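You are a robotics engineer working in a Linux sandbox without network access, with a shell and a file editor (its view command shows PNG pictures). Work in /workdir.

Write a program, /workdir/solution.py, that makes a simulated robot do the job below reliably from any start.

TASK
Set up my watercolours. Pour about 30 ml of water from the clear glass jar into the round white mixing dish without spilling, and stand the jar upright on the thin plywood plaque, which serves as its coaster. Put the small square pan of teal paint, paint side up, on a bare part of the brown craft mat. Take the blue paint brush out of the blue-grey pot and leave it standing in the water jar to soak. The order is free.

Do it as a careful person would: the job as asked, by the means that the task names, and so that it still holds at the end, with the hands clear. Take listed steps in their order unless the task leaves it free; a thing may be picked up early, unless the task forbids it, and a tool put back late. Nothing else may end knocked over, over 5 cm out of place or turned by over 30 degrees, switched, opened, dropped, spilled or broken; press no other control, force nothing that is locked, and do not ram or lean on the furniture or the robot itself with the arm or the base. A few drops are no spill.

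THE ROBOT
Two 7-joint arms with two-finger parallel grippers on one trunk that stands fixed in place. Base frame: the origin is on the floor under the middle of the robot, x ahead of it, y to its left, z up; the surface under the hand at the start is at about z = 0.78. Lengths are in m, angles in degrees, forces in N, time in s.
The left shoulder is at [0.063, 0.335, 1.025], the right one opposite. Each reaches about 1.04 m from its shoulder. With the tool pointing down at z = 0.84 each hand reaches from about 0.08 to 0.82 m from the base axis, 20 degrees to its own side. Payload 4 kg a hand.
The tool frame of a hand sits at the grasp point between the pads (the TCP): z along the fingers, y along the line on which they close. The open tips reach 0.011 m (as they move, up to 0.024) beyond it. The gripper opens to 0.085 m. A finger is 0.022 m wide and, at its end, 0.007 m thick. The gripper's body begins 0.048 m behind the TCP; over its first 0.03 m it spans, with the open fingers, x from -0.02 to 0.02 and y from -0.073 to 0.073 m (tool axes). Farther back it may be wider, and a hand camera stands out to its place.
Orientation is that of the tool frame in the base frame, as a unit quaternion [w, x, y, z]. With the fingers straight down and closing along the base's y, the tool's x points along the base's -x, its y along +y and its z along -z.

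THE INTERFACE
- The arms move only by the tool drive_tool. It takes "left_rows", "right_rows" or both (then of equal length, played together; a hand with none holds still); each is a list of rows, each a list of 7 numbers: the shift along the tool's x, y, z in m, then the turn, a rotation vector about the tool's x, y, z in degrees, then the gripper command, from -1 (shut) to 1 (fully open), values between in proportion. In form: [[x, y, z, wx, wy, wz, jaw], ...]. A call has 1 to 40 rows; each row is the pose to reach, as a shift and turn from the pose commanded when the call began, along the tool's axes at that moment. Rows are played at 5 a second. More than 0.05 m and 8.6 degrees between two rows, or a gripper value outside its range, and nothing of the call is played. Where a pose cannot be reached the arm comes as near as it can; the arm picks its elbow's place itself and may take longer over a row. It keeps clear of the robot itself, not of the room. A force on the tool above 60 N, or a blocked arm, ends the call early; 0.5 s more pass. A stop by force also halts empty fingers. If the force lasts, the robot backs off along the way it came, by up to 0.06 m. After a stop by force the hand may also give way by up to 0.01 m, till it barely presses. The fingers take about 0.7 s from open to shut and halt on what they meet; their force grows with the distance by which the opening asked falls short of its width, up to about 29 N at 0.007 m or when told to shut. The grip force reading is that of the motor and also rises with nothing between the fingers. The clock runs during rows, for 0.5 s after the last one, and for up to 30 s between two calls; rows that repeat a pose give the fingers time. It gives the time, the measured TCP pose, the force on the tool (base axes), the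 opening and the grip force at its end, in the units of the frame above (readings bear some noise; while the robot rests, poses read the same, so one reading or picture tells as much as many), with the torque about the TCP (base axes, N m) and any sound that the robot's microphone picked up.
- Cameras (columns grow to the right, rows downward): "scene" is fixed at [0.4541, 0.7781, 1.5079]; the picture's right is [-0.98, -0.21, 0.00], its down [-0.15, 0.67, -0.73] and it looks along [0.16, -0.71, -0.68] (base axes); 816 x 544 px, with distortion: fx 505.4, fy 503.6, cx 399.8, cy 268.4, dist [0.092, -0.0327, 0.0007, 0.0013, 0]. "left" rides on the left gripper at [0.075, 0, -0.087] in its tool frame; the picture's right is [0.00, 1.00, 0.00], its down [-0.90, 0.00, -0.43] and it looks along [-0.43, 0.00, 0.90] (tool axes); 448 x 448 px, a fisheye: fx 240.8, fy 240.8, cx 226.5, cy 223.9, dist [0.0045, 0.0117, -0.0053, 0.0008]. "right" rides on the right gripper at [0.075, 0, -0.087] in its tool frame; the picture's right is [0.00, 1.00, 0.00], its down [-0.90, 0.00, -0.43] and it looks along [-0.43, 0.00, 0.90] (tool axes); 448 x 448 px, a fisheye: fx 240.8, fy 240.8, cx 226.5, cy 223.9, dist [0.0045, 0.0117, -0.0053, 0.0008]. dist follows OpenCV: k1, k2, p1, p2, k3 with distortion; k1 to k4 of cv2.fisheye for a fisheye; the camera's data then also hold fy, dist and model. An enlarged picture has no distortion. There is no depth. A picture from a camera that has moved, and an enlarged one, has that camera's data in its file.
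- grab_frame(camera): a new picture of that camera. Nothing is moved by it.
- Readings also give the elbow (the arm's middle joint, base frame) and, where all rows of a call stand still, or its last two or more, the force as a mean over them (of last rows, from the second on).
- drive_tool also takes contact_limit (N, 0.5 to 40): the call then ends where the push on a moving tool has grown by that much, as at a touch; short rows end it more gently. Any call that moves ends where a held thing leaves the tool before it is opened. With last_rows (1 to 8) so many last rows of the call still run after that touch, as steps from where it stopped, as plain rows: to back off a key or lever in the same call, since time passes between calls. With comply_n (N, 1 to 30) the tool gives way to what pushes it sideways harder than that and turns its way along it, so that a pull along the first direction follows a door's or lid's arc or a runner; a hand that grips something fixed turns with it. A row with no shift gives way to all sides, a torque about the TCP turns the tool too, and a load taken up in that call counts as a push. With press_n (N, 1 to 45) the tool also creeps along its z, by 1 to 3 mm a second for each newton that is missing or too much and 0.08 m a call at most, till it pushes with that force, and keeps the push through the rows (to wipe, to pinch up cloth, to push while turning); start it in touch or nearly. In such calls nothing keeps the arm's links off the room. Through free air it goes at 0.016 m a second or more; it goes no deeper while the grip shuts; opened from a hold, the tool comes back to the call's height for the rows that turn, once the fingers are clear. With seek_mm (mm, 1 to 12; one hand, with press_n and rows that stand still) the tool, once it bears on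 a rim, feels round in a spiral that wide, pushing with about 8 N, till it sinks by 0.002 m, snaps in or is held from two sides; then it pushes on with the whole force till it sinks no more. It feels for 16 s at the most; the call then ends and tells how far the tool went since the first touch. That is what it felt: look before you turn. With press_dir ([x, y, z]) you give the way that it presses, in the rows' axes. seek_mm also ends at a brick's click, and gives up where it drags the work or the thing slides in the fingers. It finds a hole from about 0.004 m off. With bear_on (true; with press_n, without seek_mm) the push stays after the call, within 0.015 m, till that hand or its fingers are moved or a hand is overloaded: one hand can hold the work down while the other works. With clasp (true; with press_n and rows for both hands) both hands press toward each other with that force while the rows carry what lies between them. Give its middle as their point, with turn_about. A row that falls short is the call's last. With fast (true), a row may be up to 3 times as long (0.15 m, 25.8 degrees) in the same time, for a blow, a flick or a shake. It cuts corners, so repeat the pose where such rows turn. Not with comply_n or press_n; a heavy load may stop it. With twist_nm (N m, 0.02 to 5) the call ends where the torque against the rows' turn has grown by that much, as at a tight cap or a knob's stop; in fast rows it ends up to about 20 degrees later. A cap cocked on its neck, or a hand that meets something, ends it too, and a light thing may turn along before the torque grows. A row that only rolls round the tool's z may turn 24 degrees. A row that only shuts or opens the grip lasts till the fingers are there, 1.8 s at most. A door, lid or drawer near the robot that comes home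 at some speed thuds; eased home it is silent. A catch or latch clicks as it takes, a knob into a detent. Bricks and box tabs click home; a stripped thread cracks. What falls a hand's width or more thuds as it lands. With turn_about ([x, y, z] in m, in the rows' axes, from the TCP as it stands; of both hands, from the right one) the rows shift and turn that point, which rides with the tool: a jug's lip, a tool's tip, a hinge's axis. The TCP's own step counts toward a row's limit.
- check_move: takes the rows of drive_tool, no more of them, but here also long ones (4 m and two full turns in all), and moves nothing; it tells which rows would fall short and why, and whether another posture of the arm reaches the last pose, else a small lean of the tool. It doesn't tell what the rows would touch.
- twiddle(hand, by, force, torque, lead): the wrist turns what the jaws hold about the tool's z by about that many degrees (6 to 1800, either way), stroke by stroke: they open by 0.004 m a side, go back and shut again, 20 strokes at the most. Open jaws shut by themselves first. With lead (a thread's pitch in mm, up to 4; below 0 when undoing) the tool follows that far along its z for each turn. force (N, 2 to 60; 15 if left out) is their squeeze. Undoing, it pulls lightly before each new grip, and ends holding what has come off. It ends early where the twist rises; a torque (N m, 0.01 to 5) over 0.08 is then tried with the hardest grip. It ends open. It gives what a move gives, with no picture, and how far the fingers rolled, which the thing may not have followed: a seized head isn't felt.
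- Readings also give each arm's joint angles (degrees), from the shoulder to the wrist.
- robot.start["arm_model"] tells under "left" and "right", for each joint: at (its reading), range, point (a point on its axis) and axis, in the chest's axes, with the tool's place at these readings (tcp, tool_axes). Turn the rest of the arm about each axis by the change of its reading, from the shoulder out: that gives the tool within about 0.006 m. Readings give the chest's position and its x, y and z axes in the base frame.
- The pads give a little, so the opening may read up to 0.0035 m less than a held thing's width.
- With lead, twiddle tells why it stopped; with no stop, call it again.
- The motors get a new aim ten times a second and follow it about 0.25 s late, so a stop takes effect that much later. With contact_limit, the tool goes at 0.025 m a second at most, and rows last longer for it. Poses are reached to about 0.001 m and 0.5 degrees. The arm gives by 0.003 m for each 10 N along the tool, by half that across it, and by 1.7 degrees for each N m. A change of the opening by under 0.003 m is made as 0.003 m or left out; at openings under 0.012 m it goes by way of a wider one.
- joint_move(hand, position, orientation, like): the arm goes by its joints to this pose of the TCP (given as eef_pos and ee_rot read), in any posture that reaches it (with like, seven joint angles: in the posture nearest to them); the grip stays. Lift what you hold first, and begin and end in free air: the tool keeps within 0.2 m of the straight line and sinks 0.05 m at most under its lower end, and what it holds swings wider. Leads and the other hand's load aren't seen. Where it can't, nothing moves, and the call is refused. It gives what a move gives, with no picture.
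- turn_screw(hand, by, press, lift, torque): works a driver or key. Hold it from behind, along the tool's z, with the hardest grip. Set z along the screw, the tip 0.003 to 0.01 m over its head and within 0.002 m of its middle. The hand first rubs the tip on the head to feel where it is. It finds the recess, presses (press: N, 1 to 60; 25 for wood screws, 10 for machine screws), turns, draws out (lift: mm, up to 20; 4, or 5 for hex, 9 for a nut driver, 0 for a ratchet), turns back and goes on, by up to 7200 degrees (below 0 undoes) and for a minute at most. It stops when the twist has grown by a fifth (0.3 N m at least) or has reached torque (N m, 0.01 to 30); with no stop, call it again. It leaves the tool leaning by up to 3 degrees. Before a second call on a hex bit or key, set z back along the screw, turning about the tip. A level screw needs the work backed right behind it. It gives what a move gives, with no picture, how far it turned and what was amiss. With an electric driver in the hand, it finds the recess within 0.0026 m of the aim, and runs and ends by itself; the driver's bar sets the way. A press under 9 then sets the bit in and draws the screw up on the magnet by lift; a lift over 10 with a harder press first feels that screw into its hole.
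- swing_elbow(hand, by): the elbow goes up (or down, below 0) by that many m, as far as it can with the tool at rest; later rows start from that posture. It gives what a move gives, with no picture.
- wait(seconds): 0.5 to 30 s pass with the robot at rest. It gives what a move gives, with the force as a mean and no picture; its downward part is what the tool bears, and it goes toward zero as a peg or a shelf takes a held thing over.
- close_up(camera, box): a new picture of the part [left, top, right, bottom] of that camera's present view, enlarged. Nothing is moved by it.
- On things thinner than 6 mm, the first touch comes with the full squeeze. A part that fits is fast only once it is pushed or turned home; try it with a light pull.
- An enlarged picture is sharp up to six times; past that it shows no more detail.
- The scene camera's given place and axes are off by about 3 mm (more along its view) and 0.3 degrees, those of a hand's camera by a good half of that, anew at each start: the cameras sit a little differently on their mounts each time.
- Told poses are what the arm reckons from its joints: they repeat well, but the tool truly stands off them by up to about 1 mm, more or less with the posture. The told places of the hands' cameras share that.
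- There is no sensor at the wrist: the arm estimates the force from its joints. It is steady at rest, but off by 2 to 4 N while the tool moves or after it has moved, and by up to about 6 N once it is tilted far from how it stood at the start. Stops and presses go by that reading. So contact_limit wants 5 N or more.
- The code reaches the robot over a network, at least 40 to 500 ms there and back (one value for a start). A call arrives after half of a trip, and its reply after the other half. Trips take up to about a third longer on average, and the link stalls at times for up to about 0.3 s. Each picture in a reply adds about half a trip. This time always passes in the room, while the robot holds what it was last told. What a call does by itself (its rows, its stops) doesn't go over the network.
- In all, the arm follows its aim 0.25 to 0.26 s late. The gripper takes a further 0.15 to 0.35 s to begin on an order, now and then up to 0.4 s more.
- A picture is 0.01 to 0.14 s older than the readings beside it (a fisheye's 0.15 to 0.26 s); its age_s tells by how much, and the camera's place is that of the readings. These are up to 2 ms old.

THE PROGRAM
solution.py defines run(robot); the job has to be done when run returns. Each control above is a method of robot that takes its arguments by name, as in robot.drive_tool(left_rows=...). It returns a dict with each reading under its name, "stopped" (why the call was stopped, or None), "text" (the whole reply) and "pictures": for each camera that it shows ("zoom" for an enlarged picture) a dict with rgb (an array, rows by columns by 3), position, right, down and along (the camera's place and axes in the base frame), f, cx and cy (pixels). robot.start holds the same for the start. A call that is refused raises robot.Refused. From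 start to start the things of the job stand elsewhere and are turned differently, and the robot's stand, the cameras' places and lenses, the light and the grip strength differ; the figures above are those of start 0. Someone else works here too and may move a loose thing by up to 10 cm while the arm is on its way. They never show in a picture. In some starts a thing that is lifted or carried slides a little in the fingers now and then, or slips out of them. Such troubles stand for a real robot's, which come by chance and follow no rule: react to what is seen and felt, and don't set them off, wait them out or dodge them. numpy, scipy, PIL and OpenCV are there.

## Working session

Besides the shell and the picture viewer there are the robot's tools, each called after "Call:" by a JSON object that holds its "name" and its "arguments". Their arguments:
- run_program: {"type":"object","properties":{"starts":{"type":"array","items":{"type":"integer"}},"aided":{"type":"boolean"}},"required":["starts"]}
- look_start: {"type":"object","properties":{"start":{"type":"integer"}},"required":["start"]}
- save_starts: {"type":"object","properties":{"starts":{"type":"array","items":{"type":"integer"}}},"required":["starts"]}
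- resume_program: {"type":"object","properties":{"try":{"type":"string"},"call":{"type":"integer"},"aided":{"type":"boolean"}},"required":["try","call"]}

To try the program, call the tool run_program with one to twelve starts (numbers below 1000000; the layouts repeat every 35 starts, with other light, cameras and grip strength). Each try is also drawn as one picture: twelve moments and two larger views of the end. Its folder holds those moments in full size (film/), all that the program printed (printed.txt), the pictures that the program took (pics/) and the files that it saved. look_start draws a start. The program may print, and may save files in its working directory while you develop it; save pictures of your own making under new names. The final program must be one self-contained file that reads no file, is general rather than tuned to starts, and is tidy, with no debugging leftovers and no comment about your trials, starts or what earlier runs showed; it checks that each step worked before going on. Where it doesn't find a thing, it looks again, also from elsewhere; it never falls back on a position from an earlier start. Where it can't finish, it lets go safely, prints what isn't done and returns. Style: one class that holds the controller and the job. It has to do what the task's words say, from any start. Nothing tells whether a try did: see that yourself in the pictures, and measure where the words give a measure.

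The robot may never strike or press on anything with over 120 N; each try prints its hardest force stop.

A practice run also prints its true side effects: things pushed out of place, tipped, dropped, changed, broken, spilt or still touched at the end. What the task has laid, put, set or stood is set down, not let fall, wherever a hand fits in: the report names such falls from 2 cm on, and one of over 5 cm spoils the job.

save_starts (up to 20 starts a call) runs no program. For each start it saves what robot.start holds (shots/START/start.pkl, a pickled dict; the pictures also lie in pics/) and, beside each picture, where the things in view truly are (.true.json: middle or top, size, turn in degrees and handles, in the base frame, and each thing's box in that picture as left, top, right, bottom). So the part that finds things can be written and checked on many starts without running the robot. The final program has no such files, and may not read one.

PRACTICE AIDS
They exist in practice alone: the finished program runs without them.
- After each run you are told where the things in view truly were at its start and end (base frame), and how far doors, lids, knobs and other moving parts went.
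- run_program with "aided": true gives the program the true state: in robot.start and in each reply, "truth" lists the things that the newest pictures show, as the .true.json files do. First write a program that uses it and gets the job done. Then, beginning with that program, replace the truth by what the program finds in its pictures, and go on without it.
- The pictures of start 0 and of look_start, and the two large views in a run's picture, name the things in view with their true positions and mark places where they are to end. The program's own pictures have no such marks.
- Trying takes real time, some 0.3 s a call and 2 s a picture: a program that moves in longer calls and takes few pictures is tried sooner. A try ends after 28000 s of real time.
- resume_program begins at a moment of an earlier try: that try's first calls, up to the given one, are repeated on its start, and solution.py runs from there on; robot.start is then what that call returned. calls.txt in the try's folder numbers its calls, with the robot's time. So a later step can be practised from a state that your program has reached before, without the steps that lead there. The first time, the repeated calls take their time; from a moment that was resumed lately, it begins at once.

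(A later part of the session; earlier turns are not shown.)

```bash
cd /workdir && ls && cat build.py && cat src/10_head.py src/20_robot.py src/30_geom.py
```

```text
build.py
dev
lst.py
mont.py
pics
runs
shots
solution.py
src
start0
import glob,sys
src=''.join(open(f).read() for f in sorted(glob.glob('/workdir/src/*.py')))
open('/workdir/dev/core.py','w').write(src)
mode=sys.argv[1] if len(sys.argv)>1 else ''
if mode=='final': open('/workdir/solution.py','w').write(src)
elif mode: open('/workdir/solution.py','w').write(src+'\n'+open(f'/workdir/dev/{mode}.py').read())
"""Set up the watercolours: paint pan on the mat, water in the dish, jar on its coaster, brush in the jar."""
import cv2
import numpy as np
from scipy import ndimage
from scipy.spatial.transform import Rotation

HANDS = ("left", "right")
SIDE = {"left": 1.0, "right": -1.0}
OTHER = {"left": "right", "right": "left"}
UP = np.array([0.0, 0.0, 1.0])
TABLE = 0.78
DESK_LOW, DESK_HIGH = np.array([0.20, -0.70]), np.array([1.04, 0.70])
CHART_STEP, TALLEST = 0.004, 0.25
HEADINGS = np.arange(-130.0, 131.0, 5.0)

# The arm, and its hand as spheres in the tool frame.
UPPER_ARM, FOREARM, HAND_LENGTH = 0.421, 0.314, 0.31
ELBOW_UP = [10.0, -10.0, 0.0, 90.0, 0.0, 80.0, 0.0]
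CAMERA_PLACE = np.array([0.075, 0.0, -0.087])
CAMERA_AXES = {"right": [0.0, 1.0, 0.0], "down": [-0.903, 0.0, -0.43], "along": [-0.43, 0.0, 0.903]}
HAND_HULL = np.array(
    [(0, side * y, z, r) for side in (-1, 1)
     for y, z, r in ((0.047, 0.002, 0.012), (0.050, -0.018, 0.014), (0.055, -0.040, 0.021), (0.048, -0.065, 0.025))]
    + [(0, 0, z, 0.046) for z in (-0.10, -0.15, -0.20, -0.25, -0.31)]
    + [(0.083, 0, -0.097, 0.026), (0.06, 0, -0.16, 0.04), (-0.045, 0, -0.11, 0.03)])

# Weights on log red, green and blue.
LIGHT = (0.0, 0.0, 1.0)
GREEN = (0.0, 1.0, 0.0)
RED = (1.0, -1.0, 0.0)
YELLOW = (0.0, 1.0, -1.0)
TEAL = (-1.0, 0.5, 0.5)
BLUE = (-1.0, 0.0, 1.0)
WATER = (-1.5, 0.0, 0.5)

# Radius and height of each loose thing, taken as an upright cylinder.
SIZE = {"jar": (0.037, 0.095), "dish": (0.043, 0.026), "pan": (0.033, 0.015),
        "plaque": (0.058, 0.004), "pot": (0.040, 0.105)}
# The outline by which a thing is known: half length, half width, corner radius, height, colour, contrast.
OUTLINE = {"jar": (0.0324, 0.0324, 0.0324, 0.095, LIGHT, 0.05),
           "dish": (0.0427, 0.0427, 0.0427, 0.025, LIGHT, 0.08),
           "pan": (0.0205, 0.0205, 0.002, 0.013, TEAL, 0.15),
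           "plaque": (0.050, 0.035, 0.008, 0.003, YELLOW, 0.04),
           "pot": (0.039, 0.039, 0.039, 0.104, BLUE, 0.06),
           "mat": (0.230, 0.190, 0.002, 0.0, YELLOW, 0.03)}
GOOD_MATCH = {"jar": 0.3, "dish": 0.5, "pan": 0.55, "plaque": 0.55, "pot": 0.4, "mat": 0.35}

# The jar, and how it is held and poured from.
RIM_RADIUS, RIM_HEIGHT, RIM_HALF_WIDTH = 0.0324, 0.095, 0.0015
BORE, FLOOR, SHOULDER, MOUTH = 0.034, 0.006, 0.082, 0.031
ML_PER_M = np.pi * BORE ** 2 * 1e6
JAR_HULL = np.array([(0.03 * np.cos(a), 0.03 * np.sin(a), 0.008, 0.008) for a in np.arange(12) * np.pi / 6]
                    + [(0, 0, 0.037, 0.037), (0, 0, 0.07, 0.037)])
JAR_LEAN, JAR_GRIP_HEIGHT = 55.0, 0.068
WANTED_ML = 30.0
LIP_BEYOND, HEEL_HEIGHT, HEAD = 0.015, 0.024, 0.0015

PAN_GRIP_HEIGHT = 0.024
PAN_HULL = np.array([(x, y, 0.008, 0.008) for x in (-0.019, 0, 0.019) for y in (-0.019, 0, 0.019)])

BRUSH_LENGTH, BRUSH_GRIP, BRUSH_LEAN = 0.2, 0.162, 58.0
BRUSH_HULL = np.array([(0, 0, z, 0.008) for z in np.arange(0.008, 0.2, 0.024)])


class Watercolours:
    """Finds the things with the hand cameras, plans the arms' ways and does the job."""

    def __init__(self, robot):
        self.robot = robot
        self.state = dict(robot.start)
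        self.jaw = {hand: 1.0 for hand in HANDS}
        self.at = {}
        self.bare_mat = self.inland = self.room = None
        self.brush = None
        self.held = None
        self.unable = {hand: 0 for hand in HANDS}
        self.first_ml = None
        self.poured = 0.0
        self.head = HEAD

    # ---- the robot ----

    def call(self, control, **arguments):
        reply = getattr(self.robot, control)(**arguments)
        self.state.update(reply)
        return reply

    def pose(self, hand):
        w, x, y, z = self.state[f"{hand}_ee_rot"]
        pose = self.frame(self.state[f"{hand}_eef_pos"])
        pose[:3, :3] = Rotation.from_quat([x, y, z, w]).as_matrix()
        return pose

    def width(self, hand):
        return self.state[f"{hand}_gripper_width"]

    def rows(self, hand, poses):
        steps = np.linalg.inv(self.pose(hand)) @ np.asarray(poses)
        turns = Rotation.from_matrix(steps[:, :3, :3]).as_rotvec(degrees=True)
        return {f"{hand}_rows": np.column_stack([steps[:, :3, 3], turns, np.full(len(steps), self.jaw[hand])]).tolist()}

    def can_reach(self, hand, poses):
        reply = self.robot.check_move(**self.rows(hand, poses))
        return "fall short" not in reply["text"]

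    def play(self, hand, poses, **limits):
        """Drive through the poses, one a row; tells why it stopped, if it did."""
        for first in range(0, len(poses), 39):
            stopped = self.call("drive_tool", **self.rows(hand, poses[first:first + 39]), **limits)["stopped"]
            if stopped:
                return stopped
        return None

    def paced(self, poses, step, turn):
        """Rows along a line of poses that ease in and out and keep within a step and a turn."""
        poses = np.asarray(poses)
        shifts = np.diff(poses[:, :3, 3], axis=0)
        turns = Rotation.from_matrix(np.swapaxes(poses[:-1, :3, :3], 1, 2) @ poses[1:, :3, :3]).as_rotvec()
        lengths = np.maximum(np.linalg.norm(shifts, axis=1) / step, np.degrees(np.linalg.norm(turns, axis=1)) / turn)
        run = np.r_[0, np.cumsum(lengths + 1e-9)]
        count = int(np.ceil(run[-1])) + 3
        speed = np.minimum(1, np.minimum(np.arange(count), np.arange(count)[::-1]) * 0.25 + 0.25)
        at = np.interp(np.cumsum(speed) / speed.sum() * run[-1], run, np.arange(len(poses)))
        index = np.minimum(at.astype(int), len(turns) - 1)
        share = (at - index)[:, None]
        rows = poses[index]
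        rows[:, :3, 3] += share * shifts[index]
        rows[:, :3, :3] = rows[:, :3, :3] @ Rotation.from_rotvec(share * turns[index]).as_matrix()
        return list(rows)

    def glide(self, hand, *legs, step=0.04, turn=7.0, **limits):
        """Move along legs (a pose, or a line of poses) and check that the hand got there."""
        rows = [self.pose(hand)]
        for leg in legs:
            rows += self.paced([rows[-1], *np.reshape(leg, (-1, 4, 4))], step, turn)
        stopped = self.play(hand, rows[1:], **limits)
        if stopped:
            raise RuntimeError(f"the {hand} hand was stopped: {stopped}")
        if not self.near(self.pose(hand), rows[-1], 0.006, 3.0):
            raise RuntimeError(f"the {hand} hand fell short of its aim")

    def lower(self, hand, goal):
        """Ease a held thing down to where it should meet its support, and a little further unless it touches."""
        self.glide(hand, self.raised(goal, 0.007), step=0.008)
        for _ in range(3):
            above = self.pose(hand)[2, 3] - goal[2, 3]
            rows = [self.raised(goal, height) for height in np.arange(above - 0.001, -0.0026, -0.001)]
            self.play(hand, rows, contact_limit=7)
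            if self.pose(hand)[2, 3] - goal[2, 3] < 0.003:
                return

    def grip(self, hand, jaw):
        self.jaw[hand] = jaw
        self.play(hand, [self.pose(hand)] * 3)
        return self.width(hand)

    def jump(self, hand, pose):
        """Bring an empty hand to a pose high over the desk, with the elbow up."""
        now = self.pose(hand)
        if self.near(now, pose, 0.004, 2.0):
            return
        if now[2, 3] < TABLE + 0.29:
            self.play(hand, self.paced([now, self.raised(now, TABLE + 0.3 - now[2, 3])], 0.045, 8.0))
        x, y, z, w = Rotation.from_matrix(pose[:3, :3]).as_quat().tolist()
        self.call("joint_move", hand=hand, position=pose[:3, 3].tolist(), orientation=[w, x, y, z], like=ELBOW_UP)

    def make_room(self, hand):
        """Take the other hand aside, to where its camera overlooks the work."""
        side = -SIDE[hand]
        self.jump(OTHER[hand], self.tool((0.42, 0.48 * side, TABLE + 0.44), -50.0 * side, 35.0))

    def look(self, hand):
        return self.call("grab_frame", camera=hand)["pictures"][hand]

    def zoom(self, hand, centre, radius):
        """An enlarged picture of a ball of space."""
        pose, lens = self.pose(hand), self.robot.start["pictures"][hand]
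        view = {**lens, "position": self.apply(pose, CAMERA_PLACE),
                **{axis: pose[:3, :3] @ direction for axis, direction in CAMERA_AXES.items()}}
        half = view["f"] * np.arctan(radius / np.linalg.norm(centre - view["position"]))
        size = np.array(lens["rgb"].shape[1::-1])
        middle = np.clip(self.project(view, centre), 10, size - 10)
        box = np.r_[np.maximum(middle - half, 0), np.minimum(middle + half, size)]
        return self.call("close_up", camera=hand, box=box.tolist())["pictures"]["zoom"]

    # ---- geometry ----

    @staticmethod
    def unit(vector):
        return vector / (np.linalg.norm(vector, axis=-1, keepdims=True) + 1e-12)

    @staticmethod
    def frame(position=(0.0, 0.0, 0.0), heading=0.0, tilt=0.0):
        """Poses whose x points along `heading` and whose z leans that way by `tilt` degrees."""
        position = np.asarray(position, float)
        a, t, _ = np.broadcast_arrays(np.radians(heading), np.radians(tilt), position[..., 0])
        pose = np.zeros(a.shape + (4, 4))
        pose[..., :3, 0] = np.stack([np.cos(a) * np.cos(t), np.sin(a) * np.cos(t), -np.sin(t)], -1)
        pose[..., :3, 1] = np.stack([-np.sin(a), np.cos(a), 0 * a], -1)
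        pose[..., :3, 2] = np.stack([np.cos(a) * np.sin(t), np.sin(a) * np.sin(t), np.cos(t)], -1)
        pose[..., :3, 3], pose[..., 3, 3] = position, 1.0
        return pose

    def tool(self, position, heading=0.0, lean=0.0):
        """Tool poses with the fingers `lean` degrees off straight down, toward `heading`, camera on top."""
        return self.frame(position, heading, -lean) @ np.diag([1.0, -1.0, -1.0, 1.0])

    @staticmethod
    def apply(pose, points):
        return np.asarray(points) @ pose[:3, :3].T + pose[:3, 3]

    def raised(self, pose, height):
        return self.frame(np.multiply.outer(height, UP)) @ pose

    def backed(self, pose, distance):
        return pose @ self.frame(-distance * UP)

    @staticmethod
    def near(pose, other, distance, degrees):
        turn = Rotation.from_matrix(pose[:3, :3].T @ other[:3, :3]).magnitude()
        return np.linalg.norm(pose[:3, 3] - other[:3, 3]) < distance and np.degrees(turn) < degrees

    @staticmethod
    def heading_of(pose):
        return np.degrees(np.arctan2(pose[1, 0], pose[0, 0]))

    @staticmethod
    def grid(low, high, step):
        return np.stack(np.meshgrid(*(np.arange(a, b + 1e-9, step) for a, b in zip(low, high)), indexing="ij"), -1)

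    @staticmethod
    def on_table(xy, height=0.0):
        xy = np.asarray(xy, float)[..., :2]
        return np.concatenate([xy, np.full(xy.shape[:-1] + (1,), TABLE + height)], -1)

    @staticmethod
    def contour(half_length, half_width, corner, height, count=96):
        """Evenly spaced points, anticlockwise, of a rounded rectangle or a circle."""
        angle = (np.arange(720) + 0.5) * np.pi / 360
        ray = np.stack([np.cos(angle), np.sin(angle)], 1)
        line = np.sign(ray) * [half_length - corner, half_width - corner] + corner * ray
        line = np.vstack([line, line[:1]])
        run = np.r_[0, np.cumsum(np.linalg.norm(np.diff(line, axis=0), axis=1))]
        at = np.arange(count) * run[-1] / count
        return np.stack([np.interp(at, run, line[:, 0]), np.interp(at, run, line[:, 1]), np.full(count, height)], 1)

    # ---- pictures ----

    @staticmethod
    def project(view, points):
        offset = np.asarray(points) - view["position"]
        x, y, z = (offset @ view[axis] for axis in ("right", "down", "along"))
        if view.get("model") == "fisheye":
            radius = np.hypot(x, y) + 1e-12
            angle = np.arctan2(radius, z)
            scale = angle * np.polyval([*view["dist"][::-1], 1.0], angle ** 2) / radius
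            scale = np.where(angle < 1.1, scale, 1e3)
        else:
            scale = 1.0 / np.maximum(z, 1e-3)
        return np.stack([view["cx"] + view["f"] * x * scale, view["cy"] + view.get("fy", view["f"]) * y * scale], -1)

    def sample(self, view, colour, points):
        """A colour of the picture where the points appear in it; NaN outside of it."""
        image = np.log(view["rgb"].astype(np.float32) + 8) @ np.float32(colour)
        pixels = self.project(view, points)
        return ndimage.map_coordinates(image, [pixels[..., 1], pixels[..., 0]], order=1, cval=np.nan)

    def tint(self, view, colour, points):
        """That colour less the desk top's, which takes out the camera's cast and exposure."""
        desk = self.sample(view, colour, self.on_table(self.grid((0.38, -0.55), (0.62, 0.55), 0.01)))
        return self.sample(view, colour, points) - np.nanmedian(desk)
```

```bash
cd /workdir && cat src/40_find.py src/50_plan.py
```

```text
    # ---- finding things ----

    def outline_score(self, view, cells, outline, turns, ridge=False):
        """For each turn and cell, how clearly the outline shows around it (1 at most), and the cells in view."""
        *shape, colour, contrast = outline
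        step = cells[1, 0, 0] - cells[0, 0, 0]
        top = self.tint(view, colour, self.on_table(cells, shape[3]))
        if sum(colour) == 0:
            top = np.clip(top, 0.5 * contrast, 4 * contrast)
        if ridge:
            field = (ndimage.gaussian_filter(top, 0.5) - ndimage.gaussian_filter(top, 1.5))[None]
        else:
            field = -3.0 * np.stack([ndimage.gaussian_filter(top, 1.2, order=order) for order in ((1, 0), (0, 1))])
        field = np.nan_to_num(field / np.hypot(np.linalg.norm(field, axis=0), contrast))
        points = self.contour(*shape)[:, :2]
        half = int(np.hypot(*shape[:2]) / step) + 2
        score = np.zeros((len(turns),) + top.shape, np.float32)
        for total, turn in zip(score, turns):
            line = points @ self.frame(heading=turn)[:2, :2].T
            along = self.unit(np.roll(line, -1, 0) - np.roll(line, 1, 0))
            for layer, weight in zip(field, [1.0] if ridge else [along[:, 1], -along[:, 0]]):
                kernel = np.zeros((2 * half + 1,) * 2)
                np.add.at(kernel, tuple(np.round(line / step).astype(int).T + half), weight / len(line))
                total += cv2.filter2D(layer, -1, kernel, borderType=cv2.BORDER_CONSTANT)
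        return score, np.isfinite(top)

    def spot(self, name, views, near=None, span=0.13):
        """The best match for a thing, near a place or anywhere on the desk: (x, y, turn) and its score."""
        low, high = (DESK_LOW, DESK_HIGH) if near is None else (near[:2] - span - 0.07, near[:2] + span + 0.07)
        cells = self.grid(low, high, 0.006 if name == "mat" else 0.002)
        turns = {"pan": np.arange(0, 90, 6.0), "plaque": np.arange(0, 180, 4.0), "mat": np.arange(0, 180, 2.0)}.get(name, [0.0])
        total, weights = 0.0, 0.0
        for view in views:
            score, seen = self.outline_score(view, cells, OUTLINE[name], turns, ridge=name == "jar")
            if name == "jar":
                water = np.max([self.outline_score(view, cells, (BORE, BORE, BORE, level, WATER, 0.08), turns)[0]
                                for level in np.arange(0.024, 0.065, 0.008)], 0)
                score = 0.5 * (score + water)
            weight = seen / np.linalg.norm(self.on_table(cells) - view["position"], axis=-1) ** 4
            total = total + weight * (score + ndimage.maximum_filter(score, (1, 3, 3))) / 2
            weights = weights + weight
        score = total / (weights + 1e-9)
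        if near is not None:
            score[:, np.linalg.norm(cells - near[:2], axis=-1) > span] = 0
        best = np.unravel_index(score.argmax(), score.shape)
        return np.array([*cells[best[1:]], turns[best[0]]]), score[best]

    def edge_strength(self, view, points, colour, half_width, reach):
        """Across a closed curve: its outward normals, offsets along them, and how well each offset shows an
        edge where the colour falls off or, given a half width, a line of that colour."""
        along = self.unit(np.roll(points, -1, 0) - np.roll(points, 1, 0))
        normals = self.unit(np.cross(along, view["position"] - points))
        step = np.linalg.norm(points.mean(0) - view["position"]) / view["f"] / 2
        shift = int(round(half_width / step))
        margin, count = shift + 8, int(reach / step) + 1
        offsets = np.arange(-count - margin, count + margin + 1) * step
        strips = points + np.multiply.outer([-4 * step, 0, 4 * step], along)
        profile = self.sample(view, colour, strips[:, :, None] + offsets[:, None] * normals[:, None]).mean(0)
        fall = np.nan_to_num(-6.0 * ndimage.gaussian_filter1d(profile, 2.4, order=1))
        if shift:
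            outer, inner = np.roll(fall, -shift, 1), -np.roll(fall, shift, 1)
            fall = np.minimum(outer, inner) + 0.25 * (outer + inner)
        return normals, offsets[margin:-margin], fall[:, margin:-margin]

    def fit(self, view, curves, looks, guess, leeway, reaches=(0.004, 0.002, 0.001, 0.0007)):
        """Move the parameters of some curves onto the picture's edges; gives them and each curve's share that fits."""
        guess = np.array(guess, float)
        value = guess.copy()
        for reach in reaches:
            normals, found, trust = [], [], []
            for points, (colour, half_width) in zip(curves(value), looks):
                normal, offsets, strength = self.edge_strength(view, points, colour, half_width, reach)
                peak = strength.max(1, keepdims=True)
                cap = np.maximum(strength - peak + 0.15 * np.abs(peak), 0) + 1e-12
                cap *= np.abs(np.arange(len(offsets)) - strength.argmax(1)[:, None]) <= 3
                normals.append(normal)
                found.append(cap @ offsets / cap.sum(1))
                trust.append(np.clip(peak[:, 0] / 0.04 - 1, 0, 1))
            normals, found, trust = np.vstack(normals), np.hstack(found), np.hstack(trust)
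            now = np.vstack(curves(value))
            slope = np.stack([((np.vstack(curves(value + 1e-3 * nudge)) - now) * normals).sum(1) * 1e3
                              for nudge in np.diag(leeway)], 1)
            change, prior = np.zeros(len(value)), 0.0007 ** 2
            for scale in np.geomspace(reach, reach / 3, 6):
                weight = trust / (1 + ((found - slope @ change) / scale) ** 2) ** 2
                change = np.linalg.solve(slope.T @ (slope * weight[:, None]) + prior * np.eye(len(value)),
                                         slope.T @ (weight * found) + prior * (guess - value) / leeway)
            value += change * leeway
        fits = trust * (np.abs(found - slope @ change) < 0.7 * reaches[-1])
        return value, fits.reshape(len(looks), -1).mean(1)

    def locate(self, name, hand, span=0.13):
        """Look for a flat thing around its last place with one hand's camera and fit its outline."""
        view = self.look(hand)
        place, score = self.spot(name, [view], self.at[name], span)
        *shape, colour, _ = OUTLINE[name]
        outline = self.contour(*shape)
        place, (share,) = self.fit(view, lambda v: [self.apply(self.frame(self.on_table(v), v[2]), outline)],
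                                   [(colour, 0.0)], place, np.array([0.004, 0.004, 5.0]), (0.004, 0.003, 0.002))
        self.note("locate", name, place, score, share)
        if score < 0.7 * GOOD_MATCH[name] or share < 0.5:
            raise RuntimeError(f"the {name} is not where it was")
        moved = np.linalg.norm(place[:2] - self.at[name][:2])
        self.at[name] = place
        return moved

    def gauge_jar(self, hand, guess, standing):
        """Fit the jar's rim and its water's edge in a close picture; gives the jar's pose and its content in ml."""
        view = self.zoom(hand, self.apply(guess, 0.07 * UP), 0.066)
        rim, water = self.contour(*[RIM_RADIUS] * 3, 0.0), self.contour(*[BORE] * 3, 0.0)
        looks = [(LIGHT, RIM_HALF_WIDTH), (WATER, 0.0)]
        top = self.apply(guess, RIM_HEIGHT * UP)

        def mouth(value):
            pose = self.frame(top + value[:3])
            pose[:3, :3] = guess[:3, :3] @ Rotation.from_rotvec([value[3], value[4], 0]).as_matrix()
            return pose

        def curves(value):
            pose = mouth(value)
            return [self.apply(pose, rim), self.apply(pose, -value[5] * UP) + water]

        def water_score(value):
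            strength = self.edge_strength(view, curves(value)[1], WATER, 0.0, 0.0008)[2]
            return np.clip(strength.max(1), 0, 0.25).mean()

        play = 0.002 if standing else 0.1
        leeway = np.array([0.01, 0.01, 0.003 if standing else 0.01, play / 3, play, 0.02])
        value, _ = self.fit(view, lambda v: curves(v)[:1], looks[:1], np.zeros(6), leeway,
                            (0.012, 0.008, 0.004, 0.002, 0.001))
        value = max((value + [0, 0, 0, 0, pitch, depth] for depth in np.arange(0.025, 0.082, 0.0015)
                     for pitch in ([0.0] if standing else np.arange(-0.05, 0.051, 0.025))), key=water_score)
        value, shares = self.fit(view, curves, looks, value, leeway, (0.002, 0.0015, 0.001, 0.0007))
        pose, content = self.backed(mouth(value), RIM_HEIGHT), (RIM_HEIGHT - FLOOR - value[5]) * ML_PER_M
        self.note("gauge", standing, pose, content, shares, value)
        if shares[1] < 0.4 or shares.sum() < 0.8:
            raise RuntimeError("the jar and its water don't show clearly")
        return pose, content

    def map_desk(self, views):
        """Chart the bare mat, the distance from the desk's edge, and the room left by other things that stand about."""
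        cells = self.grid(DESK_LOW, DESK_HIGH, CHART_STEP)
        mat = self.at["mat"]
        outside_mat = np.max(np.abs((cells - mat[:2]) @ self.frame(heading=mat[2])[:2, :2]) - OUTLINE["mat"][:2], -1)
        known = np.any([np.linalg.norm(cells - self.at[name][:2], axis=-1) < radius + 0.022
                        for name, (radius, _) in SIZE.items()], 0)
        flats, bare, nearest = [], False, np.inf
        for view in views:
            red, yellow, light = (ndimage.gaussian_filter(self.tint(view, colour, self.on_table(cells)), 0.8)
                                  for colour in (RED, YELLOW, GREEN))
            plain = (np.abs(red) < 0.07) & (np.abs(yellow) < 0.08) & (light > -0.6)
            flats.append(ndimage.binary_erosion(plain | (outside_mat < 0.02) & (light > -0.45), iterations=2, border_value=1))
            brown = (outside_mat < -0.005) & (yellow > 0.09) & (red > 0.04)
            distance = np.where(np.isfinite(light), np.linalg.norm(self.on_table(cells) - view["position"], axis=-1), np.inf)
            bare, nearest = np.where(distance < nearest, brown, bare), np.minimum(nearest, distance)
        self.bare_mat = ndimage.distance_transform_edt(ndimage.median_filter(bare, 3)) * CHART_STEP
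        covered = ~np.any(flats, 0) & ~known
        parts, _ = ndimage.label(covered[:int(0.25 / CHART_STEP)])
        floor = np.zeros_like(covered)
        floor[:len(parts)] = np.isin(parts, parts[:8]) & (parts > 0)
        self.inland = ndimage.distance_transform_edt(~floor) * CHART_STEP
        posts, solid, layers = cells[::3, ::3], (covered & (self.inland > 0.01))[::3, ::3], []
        for level in np.arange(0.0, 0.42, 3 * CHART_STEP):
            for view, flat in zip(views, flats):
                eye = view["position"]
                behind = eye[:2] + (posts - eye[:2]) / max(1 - level / (eye[2] - TABLE), 0.1)
                solid = solid & (self.read_chart(flat, behind) < 0.5) & (level < TALLEST)
            layers.append(solid)
        self.room = ndimage.distance_transform_edt(~np.dstack(layers)) * 3 * CHART_STEP - 0.008

    @staticmethod
    def read_chart(chart, xy):
        index = np.moveaxis((xy[..., :2] - DESK_LOW) / CHART_STEP, -1, 0)
        return ndimage.map_coordinates(chart.astype(float), index, order=1)

    def survey(self):
        """Look over the desk with both hands, from further places while something is missing."""
        views, found = [], {}
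        for x, y, lean in ((0.42, 0.20, 15.0), (0.52, 0.13, 10.0), (0.33, 0.38, 20.0)):
            for hand in sorted(HANDS, key=lambda hand: self.pose(hand)[2, 3]):
                self.jump(hand, self.tool((x, y * SIDE[hand], TABLE + 0.38), 0.0, lean))
            views += [self.look(hand) for hand in HANDS]
            for name in OUTLINE.keys() - found.keys():
                place, score = self.spot(name, views[-2:])
                self.note("survey", name, place, score)
                if score > GOOD_MATCH[name]:
                    found[name] = place
            if len(found) == len(OUTLINE):
                break
        self.at.update(found)
        if len(found) < len(OUTLINE):
            raise RuntimeError("not in sight: " + ", ".join(OUTLINE.keys() - found.keys()))
        self.map_desk(views)

    def note(self, *a):
        pass

    # ---- planning ----

    def strain(self, hand, poses):
        """How awkward tool poses are for an arm: far, cramped, or with the wrist bent or twisted much."""
        def excess(value, scale):
            return (np.maximum(value, 0) / scale) ** 2

        shoulder = np.add(self.state["chest position"], [0.06, 0.33 * SIDE[hand], 0.0])
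        fingers = poses[..., :3, 2]
        wrist = poses[..., :3, 3] - HAND_LENGTH * fingers
        distance = np.linalg.norm(wrist - shoulder, axis=-1)
        out = self.unit(wrist - shoulder)
        across = self.unit(np.cross(UP, out))
        cosine = np.clip((distance ** 2 + FOREARM ** 2 - UPPER_ARM ** 2) / (2 * distance * FOREARM), -1, 1)[..., None]
        forearm = out * cosine - np.cross(out, across) * np.sqrt(1 - cosine ** 2)
        bend = np.degrees(np.arccos(np.clip((forearm * fingers).sum(-1), -1, 1)))
        twist = np.degrees(np.arccos(np.clip(-(across * poses[..., :3, 1]).sum(-1), -1, 1)))
        return (excess(distance - 0.64, 0.04) + excess(0.42 - distance, 0.07) + excess(bend - 80, 20)
                + excess(twist - 30, 55) + excess(0.22 - wrist[..., 0], 0.06))

    def crowding(self, poses, hull, ignore=()):
        """How near a hull of spheres comes to anything on the desk; large where it would touch."""
        centres = np.swapaxes(poses[..., :3, :3] @ hull[:, :3].T + poses[..., :3, 3:], -1, -2)
        index = np.moveaxis((centres - self.on_table(DESK_LOW)) / (3 * CHART_STEP), -1, 0)
        gap = ndimage.map_coordinates(self.room, index, order=1, mode="nearest")
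        for name, (radius, height) in SIZE.items():
            if name not in ignore:
                aside = np.linalg.norm(centres[..., :2] - self.at[name][:2], axis=-1) - radius
                above = centres[..., 2] - TABLE - height
                gap = np.minimum(gap, np.hypot(np.maximum(aside, 0), np.maximum(above, 0)))
        if self.brush is not None and "brush" not in ignore:
            local = (centres - self.brush[:3, 3]) @ self.brush[:3, :3]
            local[..., 2] -= np.clip(local[..., 2], 0, BRUSH_LENGTH)
            gap = np.minimum(gap, np.linalg.norm(local, axis=-1) - 0.01)
        gap = (gap - hull[:, 3]).min(-1)
        return 3 * (np.maximum(0.02 - gap, 0) / 0.02) ** 2 + 30 * np.clip((0.004 - gap) / 0.004, 0, 1)

    def hull(self, held=None, spheres=None):
        """The hand's spheres, with those of what it holds."""
        if held is None:
            return HAND_HULL
        return np.vstack([HAND_HULL, np.column_stack([self.apply(held, spheres[:, :3]), spheres[:, 3]])])

    def way(self, hand, goal, hull, ignore, rises):
        """The best bowed and raised way to a pose: its three legs (up, across, down) and how crowded it is."""
        start = self.pose(hand)
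        share = np.linspace(0, 1, 21)[:, None]
        turn = Rotation.from_matrix(start[:3, :3].T @ goal[:3, :3]).as_rotvec()
        bows = self.grid((-0.18, -0.18), (0.18, 0.18), 0.03).reshape(-1, 2)
        lowest = min(start[2, 3], goal[2, 3])
        ways = np.tile(start, (len(rises), len(bows), len(share), 1, 1))
        ways[..., :3, :3] = start[:3, :3] @ Rotation.from_rotvec(share * turn).as_matrix()
        ways[..., :2, 3] += share * (goal - start)[:2, 3] + 4 * share * (1 - share) * bows[:, None]
        for raised, rise in zip(ways, rises):
            raised[..., 2, 3] = np.linspace(max(start[2, 3], lowest + rise), max(goal[2, 3], lowest + rise), len(share))
        crowd = self.crowding(ways, hull, ignore)
        cost = (2 * crowd.mean(-1) + 0.3 * crowd.max(-1) + self.strain(hand, ways).mean(-1)
                + 4 * np.linalg.norm(bows, axis=1) + np.arange(len(rises))[:, None] * 0.7)
        if self.held is not None:
            cost += 100 * np.maximum(0.045 - self.read_chart(self.inland, ways[..., :3, 3]), 0).mean(-1)
        best = np.unravel_index(cost.argmin(), cost.shape)
        return [ways[best][:1], ways[best][1:], goal[None]], crowd[best].max()

    def option_costs(self, hand, options, hull=HAND_HULL, ignore=()):
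        """The cost of each option, an option being the key poses of one way to do a step."""
        return self.strain(hand, options).max(-1) + self.crowding(options, hull, ignore).max(-1)

    def choose(self, hand, options, costs, hull=HAND_HULL, ignore=(), rises=(0.0, 0.08, 0.16, 0.24)):
        """The cheapest option that the arm can do from here, and a clear way to its first pose."""
        start = self.pose(hand)
        turns = Rotation.from_matrix(start[:3, :3].T @ options[:, 0, :3, :3]).magnitude()
        costs = costs + 0.5 * turns + 20 * (turns > 2.8)
        for _ in range(10):
            best = costs.argmin()
            if costs[best] > 28:
                break
            legs, crowd = self.way(hand, options[best, 0], hull, ignore, rises)
            ok = crowd < 25 and self.can_reach(hand, [legs[0][0], *legs[1][3::4], *options[best]])
            self.note("choose", hand, best, costs[best], crowd, ok)
            if ok:
                return best, legs
            similar = [self.near(option[0], options[best, 0], 0.05, 12.0) for option in options]
            costs = np.where(similar, np.inf, costs)
        self.unable[hand] += 1
        raise RuntimeError(f"no clear way for the {hand} hand")

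    def best_hand(self, cost_for):
        """The hand that suits a step best, unless it has just proved unable."""
        return min(HANDS, key=lambda hand: cost_for(hand) + 15 * self.unable[hand])
```

```bash
cd /workdir && cat src/60_job.py dev/spy.py dev/pour1.py mont.py
```

```text
    # ---- the paint pan ----

    def pan_grasps(self):
        headings = (self.at["pan"][2] + np.arange(0, 360, 90) + 180) % 360 - 180
        grasps = self.tool(self.on_table(self.at["pan"], PAN_GRIP_HEIGHT), headings)
        return np.stack([self.raised(grasps, 0.11), grasps], 1)

    def pan_places(self):
        """Poses that put the pan on bare mat, and a cost that favours much bare mat around it."""
        spots = self.grid(DESK_LOW, DESK_HIGH, 0.008).reshape(-1, 2)
        room = self.read_chart(self.bare_mat, spots)
        if room.max() < 0.034:
            raise RuntimeError("no bare part of the mat is large enough")
        roomy = room > min(room.max() - 0.006, 0.05)
        spots, room = np.repeat(spots[roomy], 4, 0), np.repeat(room[roomy], 4)
        headings = self.at["mat"][2] + 90.0 * np.arange(len(spots))
        places = self.tool(self.on_table(spots, PAN_GRIP_HEIGHT), headings)
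        return np.stack([self.raised(places, 0.016), places], 1), 150 * (room.max() - room)

    def place_pan(self):
        places, cramped = self.pan_places()
        hand = self.best_hand(lambda hand: self.option_costs(hand, self.pan_grasps(), ignore=["pan"]).min()
                              + self.option_costs(hand, places, ignore=["pan"]).min())
        self.make_room(hand)
        for _ in range(4):
            grasps = self.pan_grasps()
            best, legs = self.choose(hand, grasps, self.option_costs(hand, grasps, ignore=["pan"]))
            self.glide(hand, *legs)
            if self.locate("pan", hand) > 0.015:
                continue
            grasp = min(self.pan_grasps()[:, 1], key=lambda pose: np.abs(pose - grasps[best, 1]).sum())
            self.glide(hand, self.raised(grasp, 0.04))
            if self.locate("pan", hand) < 0.008:
                break
        else:
            raise RuntimeError("the pan doesn't stay in one place")
        self.glide(hand, grasp, step=0.005, contact_limit=12)
        self.held = hand, "pan", np.linalg.inv(self.tool(PAN_GRIP_HEIGHT * UP))
        if not 0.044 < self.grip(hand, -1.0) < 0.054:
            raise RuntimeError("the fingers didn't close on the pan")
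        self.glide(hand, self.raised(grasp, 0.016), step=0.01)
        self.refresh(hand)
        hull = self.hull(self.held[2], PAN_HULL)
        best, legs = self.choose(hand, places, self.option_costs(hand, places, hull, ["pan"]) + cramped,
                                 hull, ["pan"], (0.0, 0.012, 0.03, 0.06))
        self.glide(hand, *legs, step=0.03)
        if self.width(hand) < 0.044:
            raise RuntimeError("the pan slipped out")
        self.lower(hand, places[best, 1])
        self.release(hand, 0.6)
        self.at["pan"] = np.r_[places[best, 1, :2, 3], self.heading_of(places[best, 1])]

    def release(self, hand, jaw=1.0):
        """Open the fingers and draw them straight back."""
        self.grip(hand, jaw)
        self.held = None
        self.glide(hand, self.backed(self.pose(hand), 0.075), step=0.02)
        self.jaw[hand] = 1.0

    def refresh(self, hand):
        """With a thing in one hand, see with both whether someone has moved any of the others."""
        views = [self.look(each) for each in HANDS]
        for name in SIZE.keys() - {self.held[1]}:
            places = [self.spot(name, [view], self.at[name]) for view in views]
            place, score = max(places, key=lambda found: found[1])
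            self.note("refresh", name, place, score)
            if score > GOOD_MATCH[name] + 0.1 and np.linalg.norm(place[:2] - self.at[name][:2]) > 0.012:
                self.at[name] = place

    # ---- the jar ----

    def jar_grip(self):
        """The tool's pose in the jar's frame, as it is meant to be."""
        return self.backed(self.tool(JAR_GRIP_HEIGHT * UP, 0.0, JAR_LEAN), 0.002)

    def jar_grasps(self, place, height=0.0):
        """For each heading: where the hand looks at a jar standing at a place, and where it grips it."""
        grasps = self.frame(self.on_table(place, height), HEADINGS) @ self.jar_grip()
        return np.stack([self.raised(self.backed(grasps, 0.1), 0.025), grasps], 1)

    def pouring(self, heading, tilt):
        """The jar's pose at a tilt: it tips over its heel beside the dish till the lip is past the dish's middle,
        since a slow stream runs a little way back along the glass before it falls."""
        t, radius = np.radians(tilt), SIZE["jar"][0]
        lip_ahead = RIM_HEIGHT * np.sin(t) - (radius - RIM_RADIUS) * np.cos(t)
        heel = np.minimum(-SIZE["dish"][0] - 0.017, LIP_BEYOND - lip_ahead)
        foot = np.stack([heel - radius * np.cos(t), 0 * t, HEEL_HEIGHT + radius * np.sin(t)], -1)
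        return self.frame(self.on_table(self.at["dish"]), heading) @ self.frame(foot, 0.0, tilt)

    def pour_options(self, grip):
        return self.pouring(HEADINGS[:, None], np.array([0.0, 25.0, 50.0, 76.0])) @ grip

    def tilt_that_keeps(self, content):
        """The tilt at which that many ml stay in the jar."""
        tilts = np.arange(25.0, 90.0, 0.25)
        t = np.radians(tilts)[:, None]
        height = np.arange(FLOOR, RIM_HEIGHT, 0.0005) + 0.00025
        radius = np.interp(height, [SHOULDER, RIM_HEIGHT], [BORE, MOUTH])
        dry = np.clip((MOUTH - ((RIM_HEIGHT - height) * np.cos(t) + self.head) / np.sin(t)) / radius, -1, 1)
        kept = (radius ** 2 * (np.arccos(dry) - dry * np.sqrt(1 - dry ** 2))).sum(1) * 0.0005 * 1e6
        return np.interp(content, kept[::-1], tilts[::-1])

    def take_jar(self, hand, onward):
        """Find the jar from close by, grip it and lift it a little; gives its content."""
        for _ in range(4):
            grasps = self.jar_grasps(self.at["jar"])
            costs = self.option_costs(hand, grasps, ignore=["jar"]) + onward
            best, legs = self.choose(hand, grasps, costs)
            self.glide(hand, *legs)
            place, score = self.spot("jar", [self.look(hand)], self.at["jar"])
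            self.note("near", "jar", place, score)
            if score < GOOD_MATCH["jar"]:
                raise RuntimeError("the jar is not where it was")
            moved, self.at["jar"] = np.linalg.norm(place[:2] - self.at["jar"][:2]), place
            if moved < 0.02:
                break
        else:
            raise RuntimeError("the jar doesn't stay in one place")
        for distance in (0.06, 0.0):
            jar, content = self.gauge_jar(hand, self.frame(self.on_table(self.at["jar"]), HEADINGS[best]), True)
            self.at["jar"] = np.r_[jar[:2, 3], 0.0]
            grasp = self.jar_grasps(self.at["jar"])[best, 1]
            self.glide(hand, self.backed(grasp, distance), **({"step": 0.015} if distance else {"step": 0.005, "contact_limit": 12}))
        self.held = hand, "jar", np.linalg.inv(self.jar_grip())
        if not 0.069 < self.grip(hand, -1.0) < 0.077:
            raise RuntimeError("the fingers didn't close on the jar")
        self.glide(hand, self.raised(grasp, 0.018), step=0.006)
        return self.check_jar(hand)

    def check_jar(self, hand):
        """See how the upright jar sits in the fingers now; gives its content."""
        if self.width(hand) < 0.066:
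            raise RuntimeError("the jar slipped out")
        jar, content = self.gauge_jar(hand, self.pose(hand) @ self.held[2], False)
        self.held = hand, "jar", np.linalg.inv(self.pose(hand)) @ jar
        return content

    def carry_jar(self, hand, options, onward=0.0):
        """Carry the jar low and upright to the best of some options; tells which."""
        hull = self.hull(self.held[2], JAR_HULL)
        costs = self.option_costs(hand, options, hull, ["jar", "dish", "plaque"]) + onward
        costs += self.crowding(options[:, 0], hull, ["jar", "plaque"])
        best, legs = self.choose(hand, options, costs, hull, ["jar"], (0.0, 0.012, 0.03, 0.06))
        self.glide(hand, *legs, step=0.022, turn=5.0)
        return best

    def pour(self, hand, content, onward):
        """Pour in rounds, reading the level in the upright jar after each, till enough has gone into the dish."""
        if self.first_ml is None:
            self.first_ml = content
        for _ in range(4):
            self.refresh(hand)
            heading = HEADINGS[self.carry_jar(hand, self.pour_options(np.linalg.inv(self.held[2])), onward)]
            self.check_jar(hand)
            if self.locate("dish", hand) < 0.015:
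                break
        else:
            raise RuntimeError("the dish doesn't stay in one place")
        for _ in range(PARAM["rounds"]):
            grip = np.linalg.inv(self.held[2])
            full, aim = self.tilt_that_keeps(content), self.tilt_that_keeps(self.first_ml - WANTED_ML)
            ready = full - 7.0
            self.glide(hand, self.pouring(heading, np.linspace(0, ready, 16)) @ grip, step=0.012, turn=3.0)
            self.note("ready", hand, full, aim)
            self.glide(hand, self.pouring(heading, np.linspace(ready, aim, 6)) @ grip, turn=PARAM["turn"])
            self.note("aim", hand, full, aim)
            self.call("wait", seconds=PARAM["hold"])
            self.note("held", hand, full, aim)
            self.glide(hand, self.pouring(heading, np.linspace(aim, ready, 6)) @ grip, turn=PARAM["back"])
            self.call("wait", seconds=1.5)
            self.glide(hand, self.pouring(heading, np.linspace(ready, 0, 16)) @ grip, step=0.012, turn=3.0)
            self.call("wait", seconds=2.0)
            content = self.check_jar(hand)
            self.poured = self.first_ml - content
            self.note("poured", hand, self.poured)
            if self.poured > WANTED_ML - 4:
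                return

    def stand_options(self, place, height):
        """For each heading: the jar just above a place, standing there, and the hand drawn back from it."""
        stands = self.frame(self.on_table(place, height), HEADINGS) @ np.linalg.inv(self.held[2])
        return np.stack([self.raised(stands, 0.018), stands, self.backed(stands, 0.075)], 1)

    def stand_jar(self, hand):
        top = SIZE["plaque"][1]
        for _ in range(4):
            self.refresh(hand)
            best = self.carry_jar(hand, self.stand_options(self.at["plaque"], top))
            self.check_jar(hand)
            self.note("over", hand)
            break
        stand = self.stand_options(self.at["plaque"], top)[best]
        self.glide(hand, stand[0], step=0.01)
        self.lower(hand, stand[1])
        self.release(hand)
        self.at["jar"] = self.at["plaque"].copy()

    def handle_jar(self):
        """Pour if that is still to do, then stand the jar on the plaque."""
        def stages(hand):
            """The least cost of what follows the grasp and the pour, for each heading they might have."""
            swing = np.abs(HEADINGS[:, None] - HEADINGS) / 110
            stand = self.option_costs(hand, self.jar_grasps(self.at["plaque"]), ignore=["jar", "plaque"])
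            after_pour = (swing + np.minimum(stand, 8 + stand / 100)).min(1)
            if not to_pour:
                return (swing + stand).min(1), None
            pour = self.option_costs(hand, self.pour_options(self.jar_grip()), ignore=["jar", "dish"])
            return (swing + pour + after_pour).min(1), after_pour

        to_pour = self.poured < WANTED_ML - 4
        hand = self.best_hand(lambda hand: np.min(
            self.option_costs(hand, self.jar_grasps(self.at["jar"]), ignore=["jar"]) + stages(hand)[0]))
        after_grasp, after_pour = stages(hand)
        self.make_room(hand)
        content = self.take_jar(hand, after_grasp - after_grasp.min())
        if to_pour:
            self.pour(hand, content, after_pour - after_pour.min())
        self.stand_jar(hand)

import pickle,time
np.set_printoptions(precision=4,suppress=True,linewidth=200)
NAMES={'jar':'water jar','dish':'mixing dish','pan':'paint pan','plaque':'plywood plaque','pot':'brush pot','mat':'craft mat','brush':'paint brush'}
class Spy(Watercolours):
    def __init__(s,robot):
        s.T={}; s.n=0; s.log=open('log.txt','w'); s.t0=time.time(); super().__init__(robot); s.truth(robot.start)
    def p(s,*a): print(f"[{s.n} t={s.state['t']:.0f} r={time.time()-s.t0:.0f}]",*a,file=s.log,flush=True)
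    def truth(s,r):
        for t in r.get('truth',[]):
            if 'centre' in t or t['name']=='craft mat': s.T[t['name']]=t
    def call(s,control,**kw):
        r=super().call(control,**kw); s.n+=1; s.truth(r)
        if r.get('stopped'): s.p('STOP',control,r['stopped'])
        for k in r:
            if 'sound' in k or 'heard' in k: s.p('SOUND',k,r[k])
        for c,v in r.get('pictures',{}).items():
            pickle.dump(dict(view=v,truth=s.T,at=s.at,held=s.held,cam=kw.get('camera'),state={k:v for k,v in s.state.items() if k not in('pictures','truth','arm_model','text')}),open(f'v{s.n:03d}_{kw.get("camera")}_{c}.pkl','wb'))
        return r
    def can_reach(s,hand,poses):
        reply=s.robot.check_move(**s.rows(hand,poses)); s.n+=1
        ok="fall short" not in reply["text"]
        if not ok: s.p('  cm',reply['text'][:230])
        return ok
    def glide(s,hand,*a,**k):
        try: super().glide(hand,*a,**k)
        finally: s.p('  at',hand,s.pose(hand)[:3,3],round(s.heading_of(s.pose(hand))),s.state[hand+'_joint angles'],'F',s.state[hand+'_force'],s.width(hand))
    def lower(s,hand,goal):
        super().lower(hand,goal); s.p('  lowered',round((s.pose(hand)[2,3]-goal[2,3])*1000,1),'F',s.state[hand+'_force'])
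    def scene(s,P,rad):
        c=s.robot.start['pictures']['scene']; u,v=s.project(c,P); h=rad/np.linalg.norm(P-c['position'])*c['f']
        return s.call('close_up',camera='scene',box=[max(u-h,0),max(v-h,0),min(u+h,816),min(v+h,544)])['pictures']['zoom']
    def note(s,kind,*a):
        if kind in('survey','locate','refresh','near'):
            T=s.T.get(NAMES[a[0]]); e=np.round((a[1][:2]-T.get('centre',T.get('top'))[:2])*1000,1) if T else a[1]
            s.p(kind,a[0],e,*np.round(a[2:],2))
        elif kind=='gauge':
            T=s.T.get('water jar'); c=s.apply(a[1],[0,0,.0475])
            s.p(kind,a[0],np.round((c-T['centre'])*1000,1) if T else c,'tilt',round(np.degrees(np.arccos(a[1][2,2])),1),T and T['tilt'],'ml',round(a[2],1),a[3].round(2))
        else: s.p(kind,*[np.round(x,3) if isinstance(x,(float,np.floating,np.ndarray)) else x for x in a])
PARAM=dict(rounds=1,turn=2.0,hold=3.0,back=3.0)
exec(open('/workdir/dev/spy.py').read())
class Dev(Spy):
    def note(s,kind,*a):
        super().note(kind,*a)
        if kind in('aim','held','poured'): s.scene(s.on_table(s.at['dish'],.035),.085)
        if kind=='over': s.look(a[0]); s.look(OTHER[a[0]])
def run(robot):
    s=Dev(robot); s.survey(); s.place_pan(); s.survey(); s.handle_jar(); s.survey(); s.p('end')
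import sys,cv2,numpy as np
def mont(files,out,cols=3,size=500,label=True):
    ims=[]
    for f in files:
        i=cv2.imread(f) if isinstance(f,str) else f
        s=size/max(i.shape[:2]); i=cv2.resize(i,None,fx=s,fy=s,interpolation=cv2.INTER_AREA if s<1 else cv2.INTER_CUBIC)
        if label and isinstance(f,str): cv2.putText(i,f.split('/')[-1][:-4],(3,14),0,.45,(0,0,255),1)
        ims.append(i)
    H=max(i.shape[0] for i in ims);W=max(i.shape[1] for i in ims)
    rows=(len(ims)+cols-1)//cols; M=np.zeros((rows*H,cols*W,3),np.uint8)
    for k,i in enumerate(ims): M[k//cols*H:k//cols*H+i.shape[0],k%cols*W:k%cols*W+i.shape[1]]=i
    cv2.imwrite(out,M,[cv2.IMWRITE_JPEG_QUALITY,92])
if __name__=='__main__': mont(sys.argv[3:],'/tmp/m.jpg',int(sys.argv[1]),int(sys.argv[2]))
```

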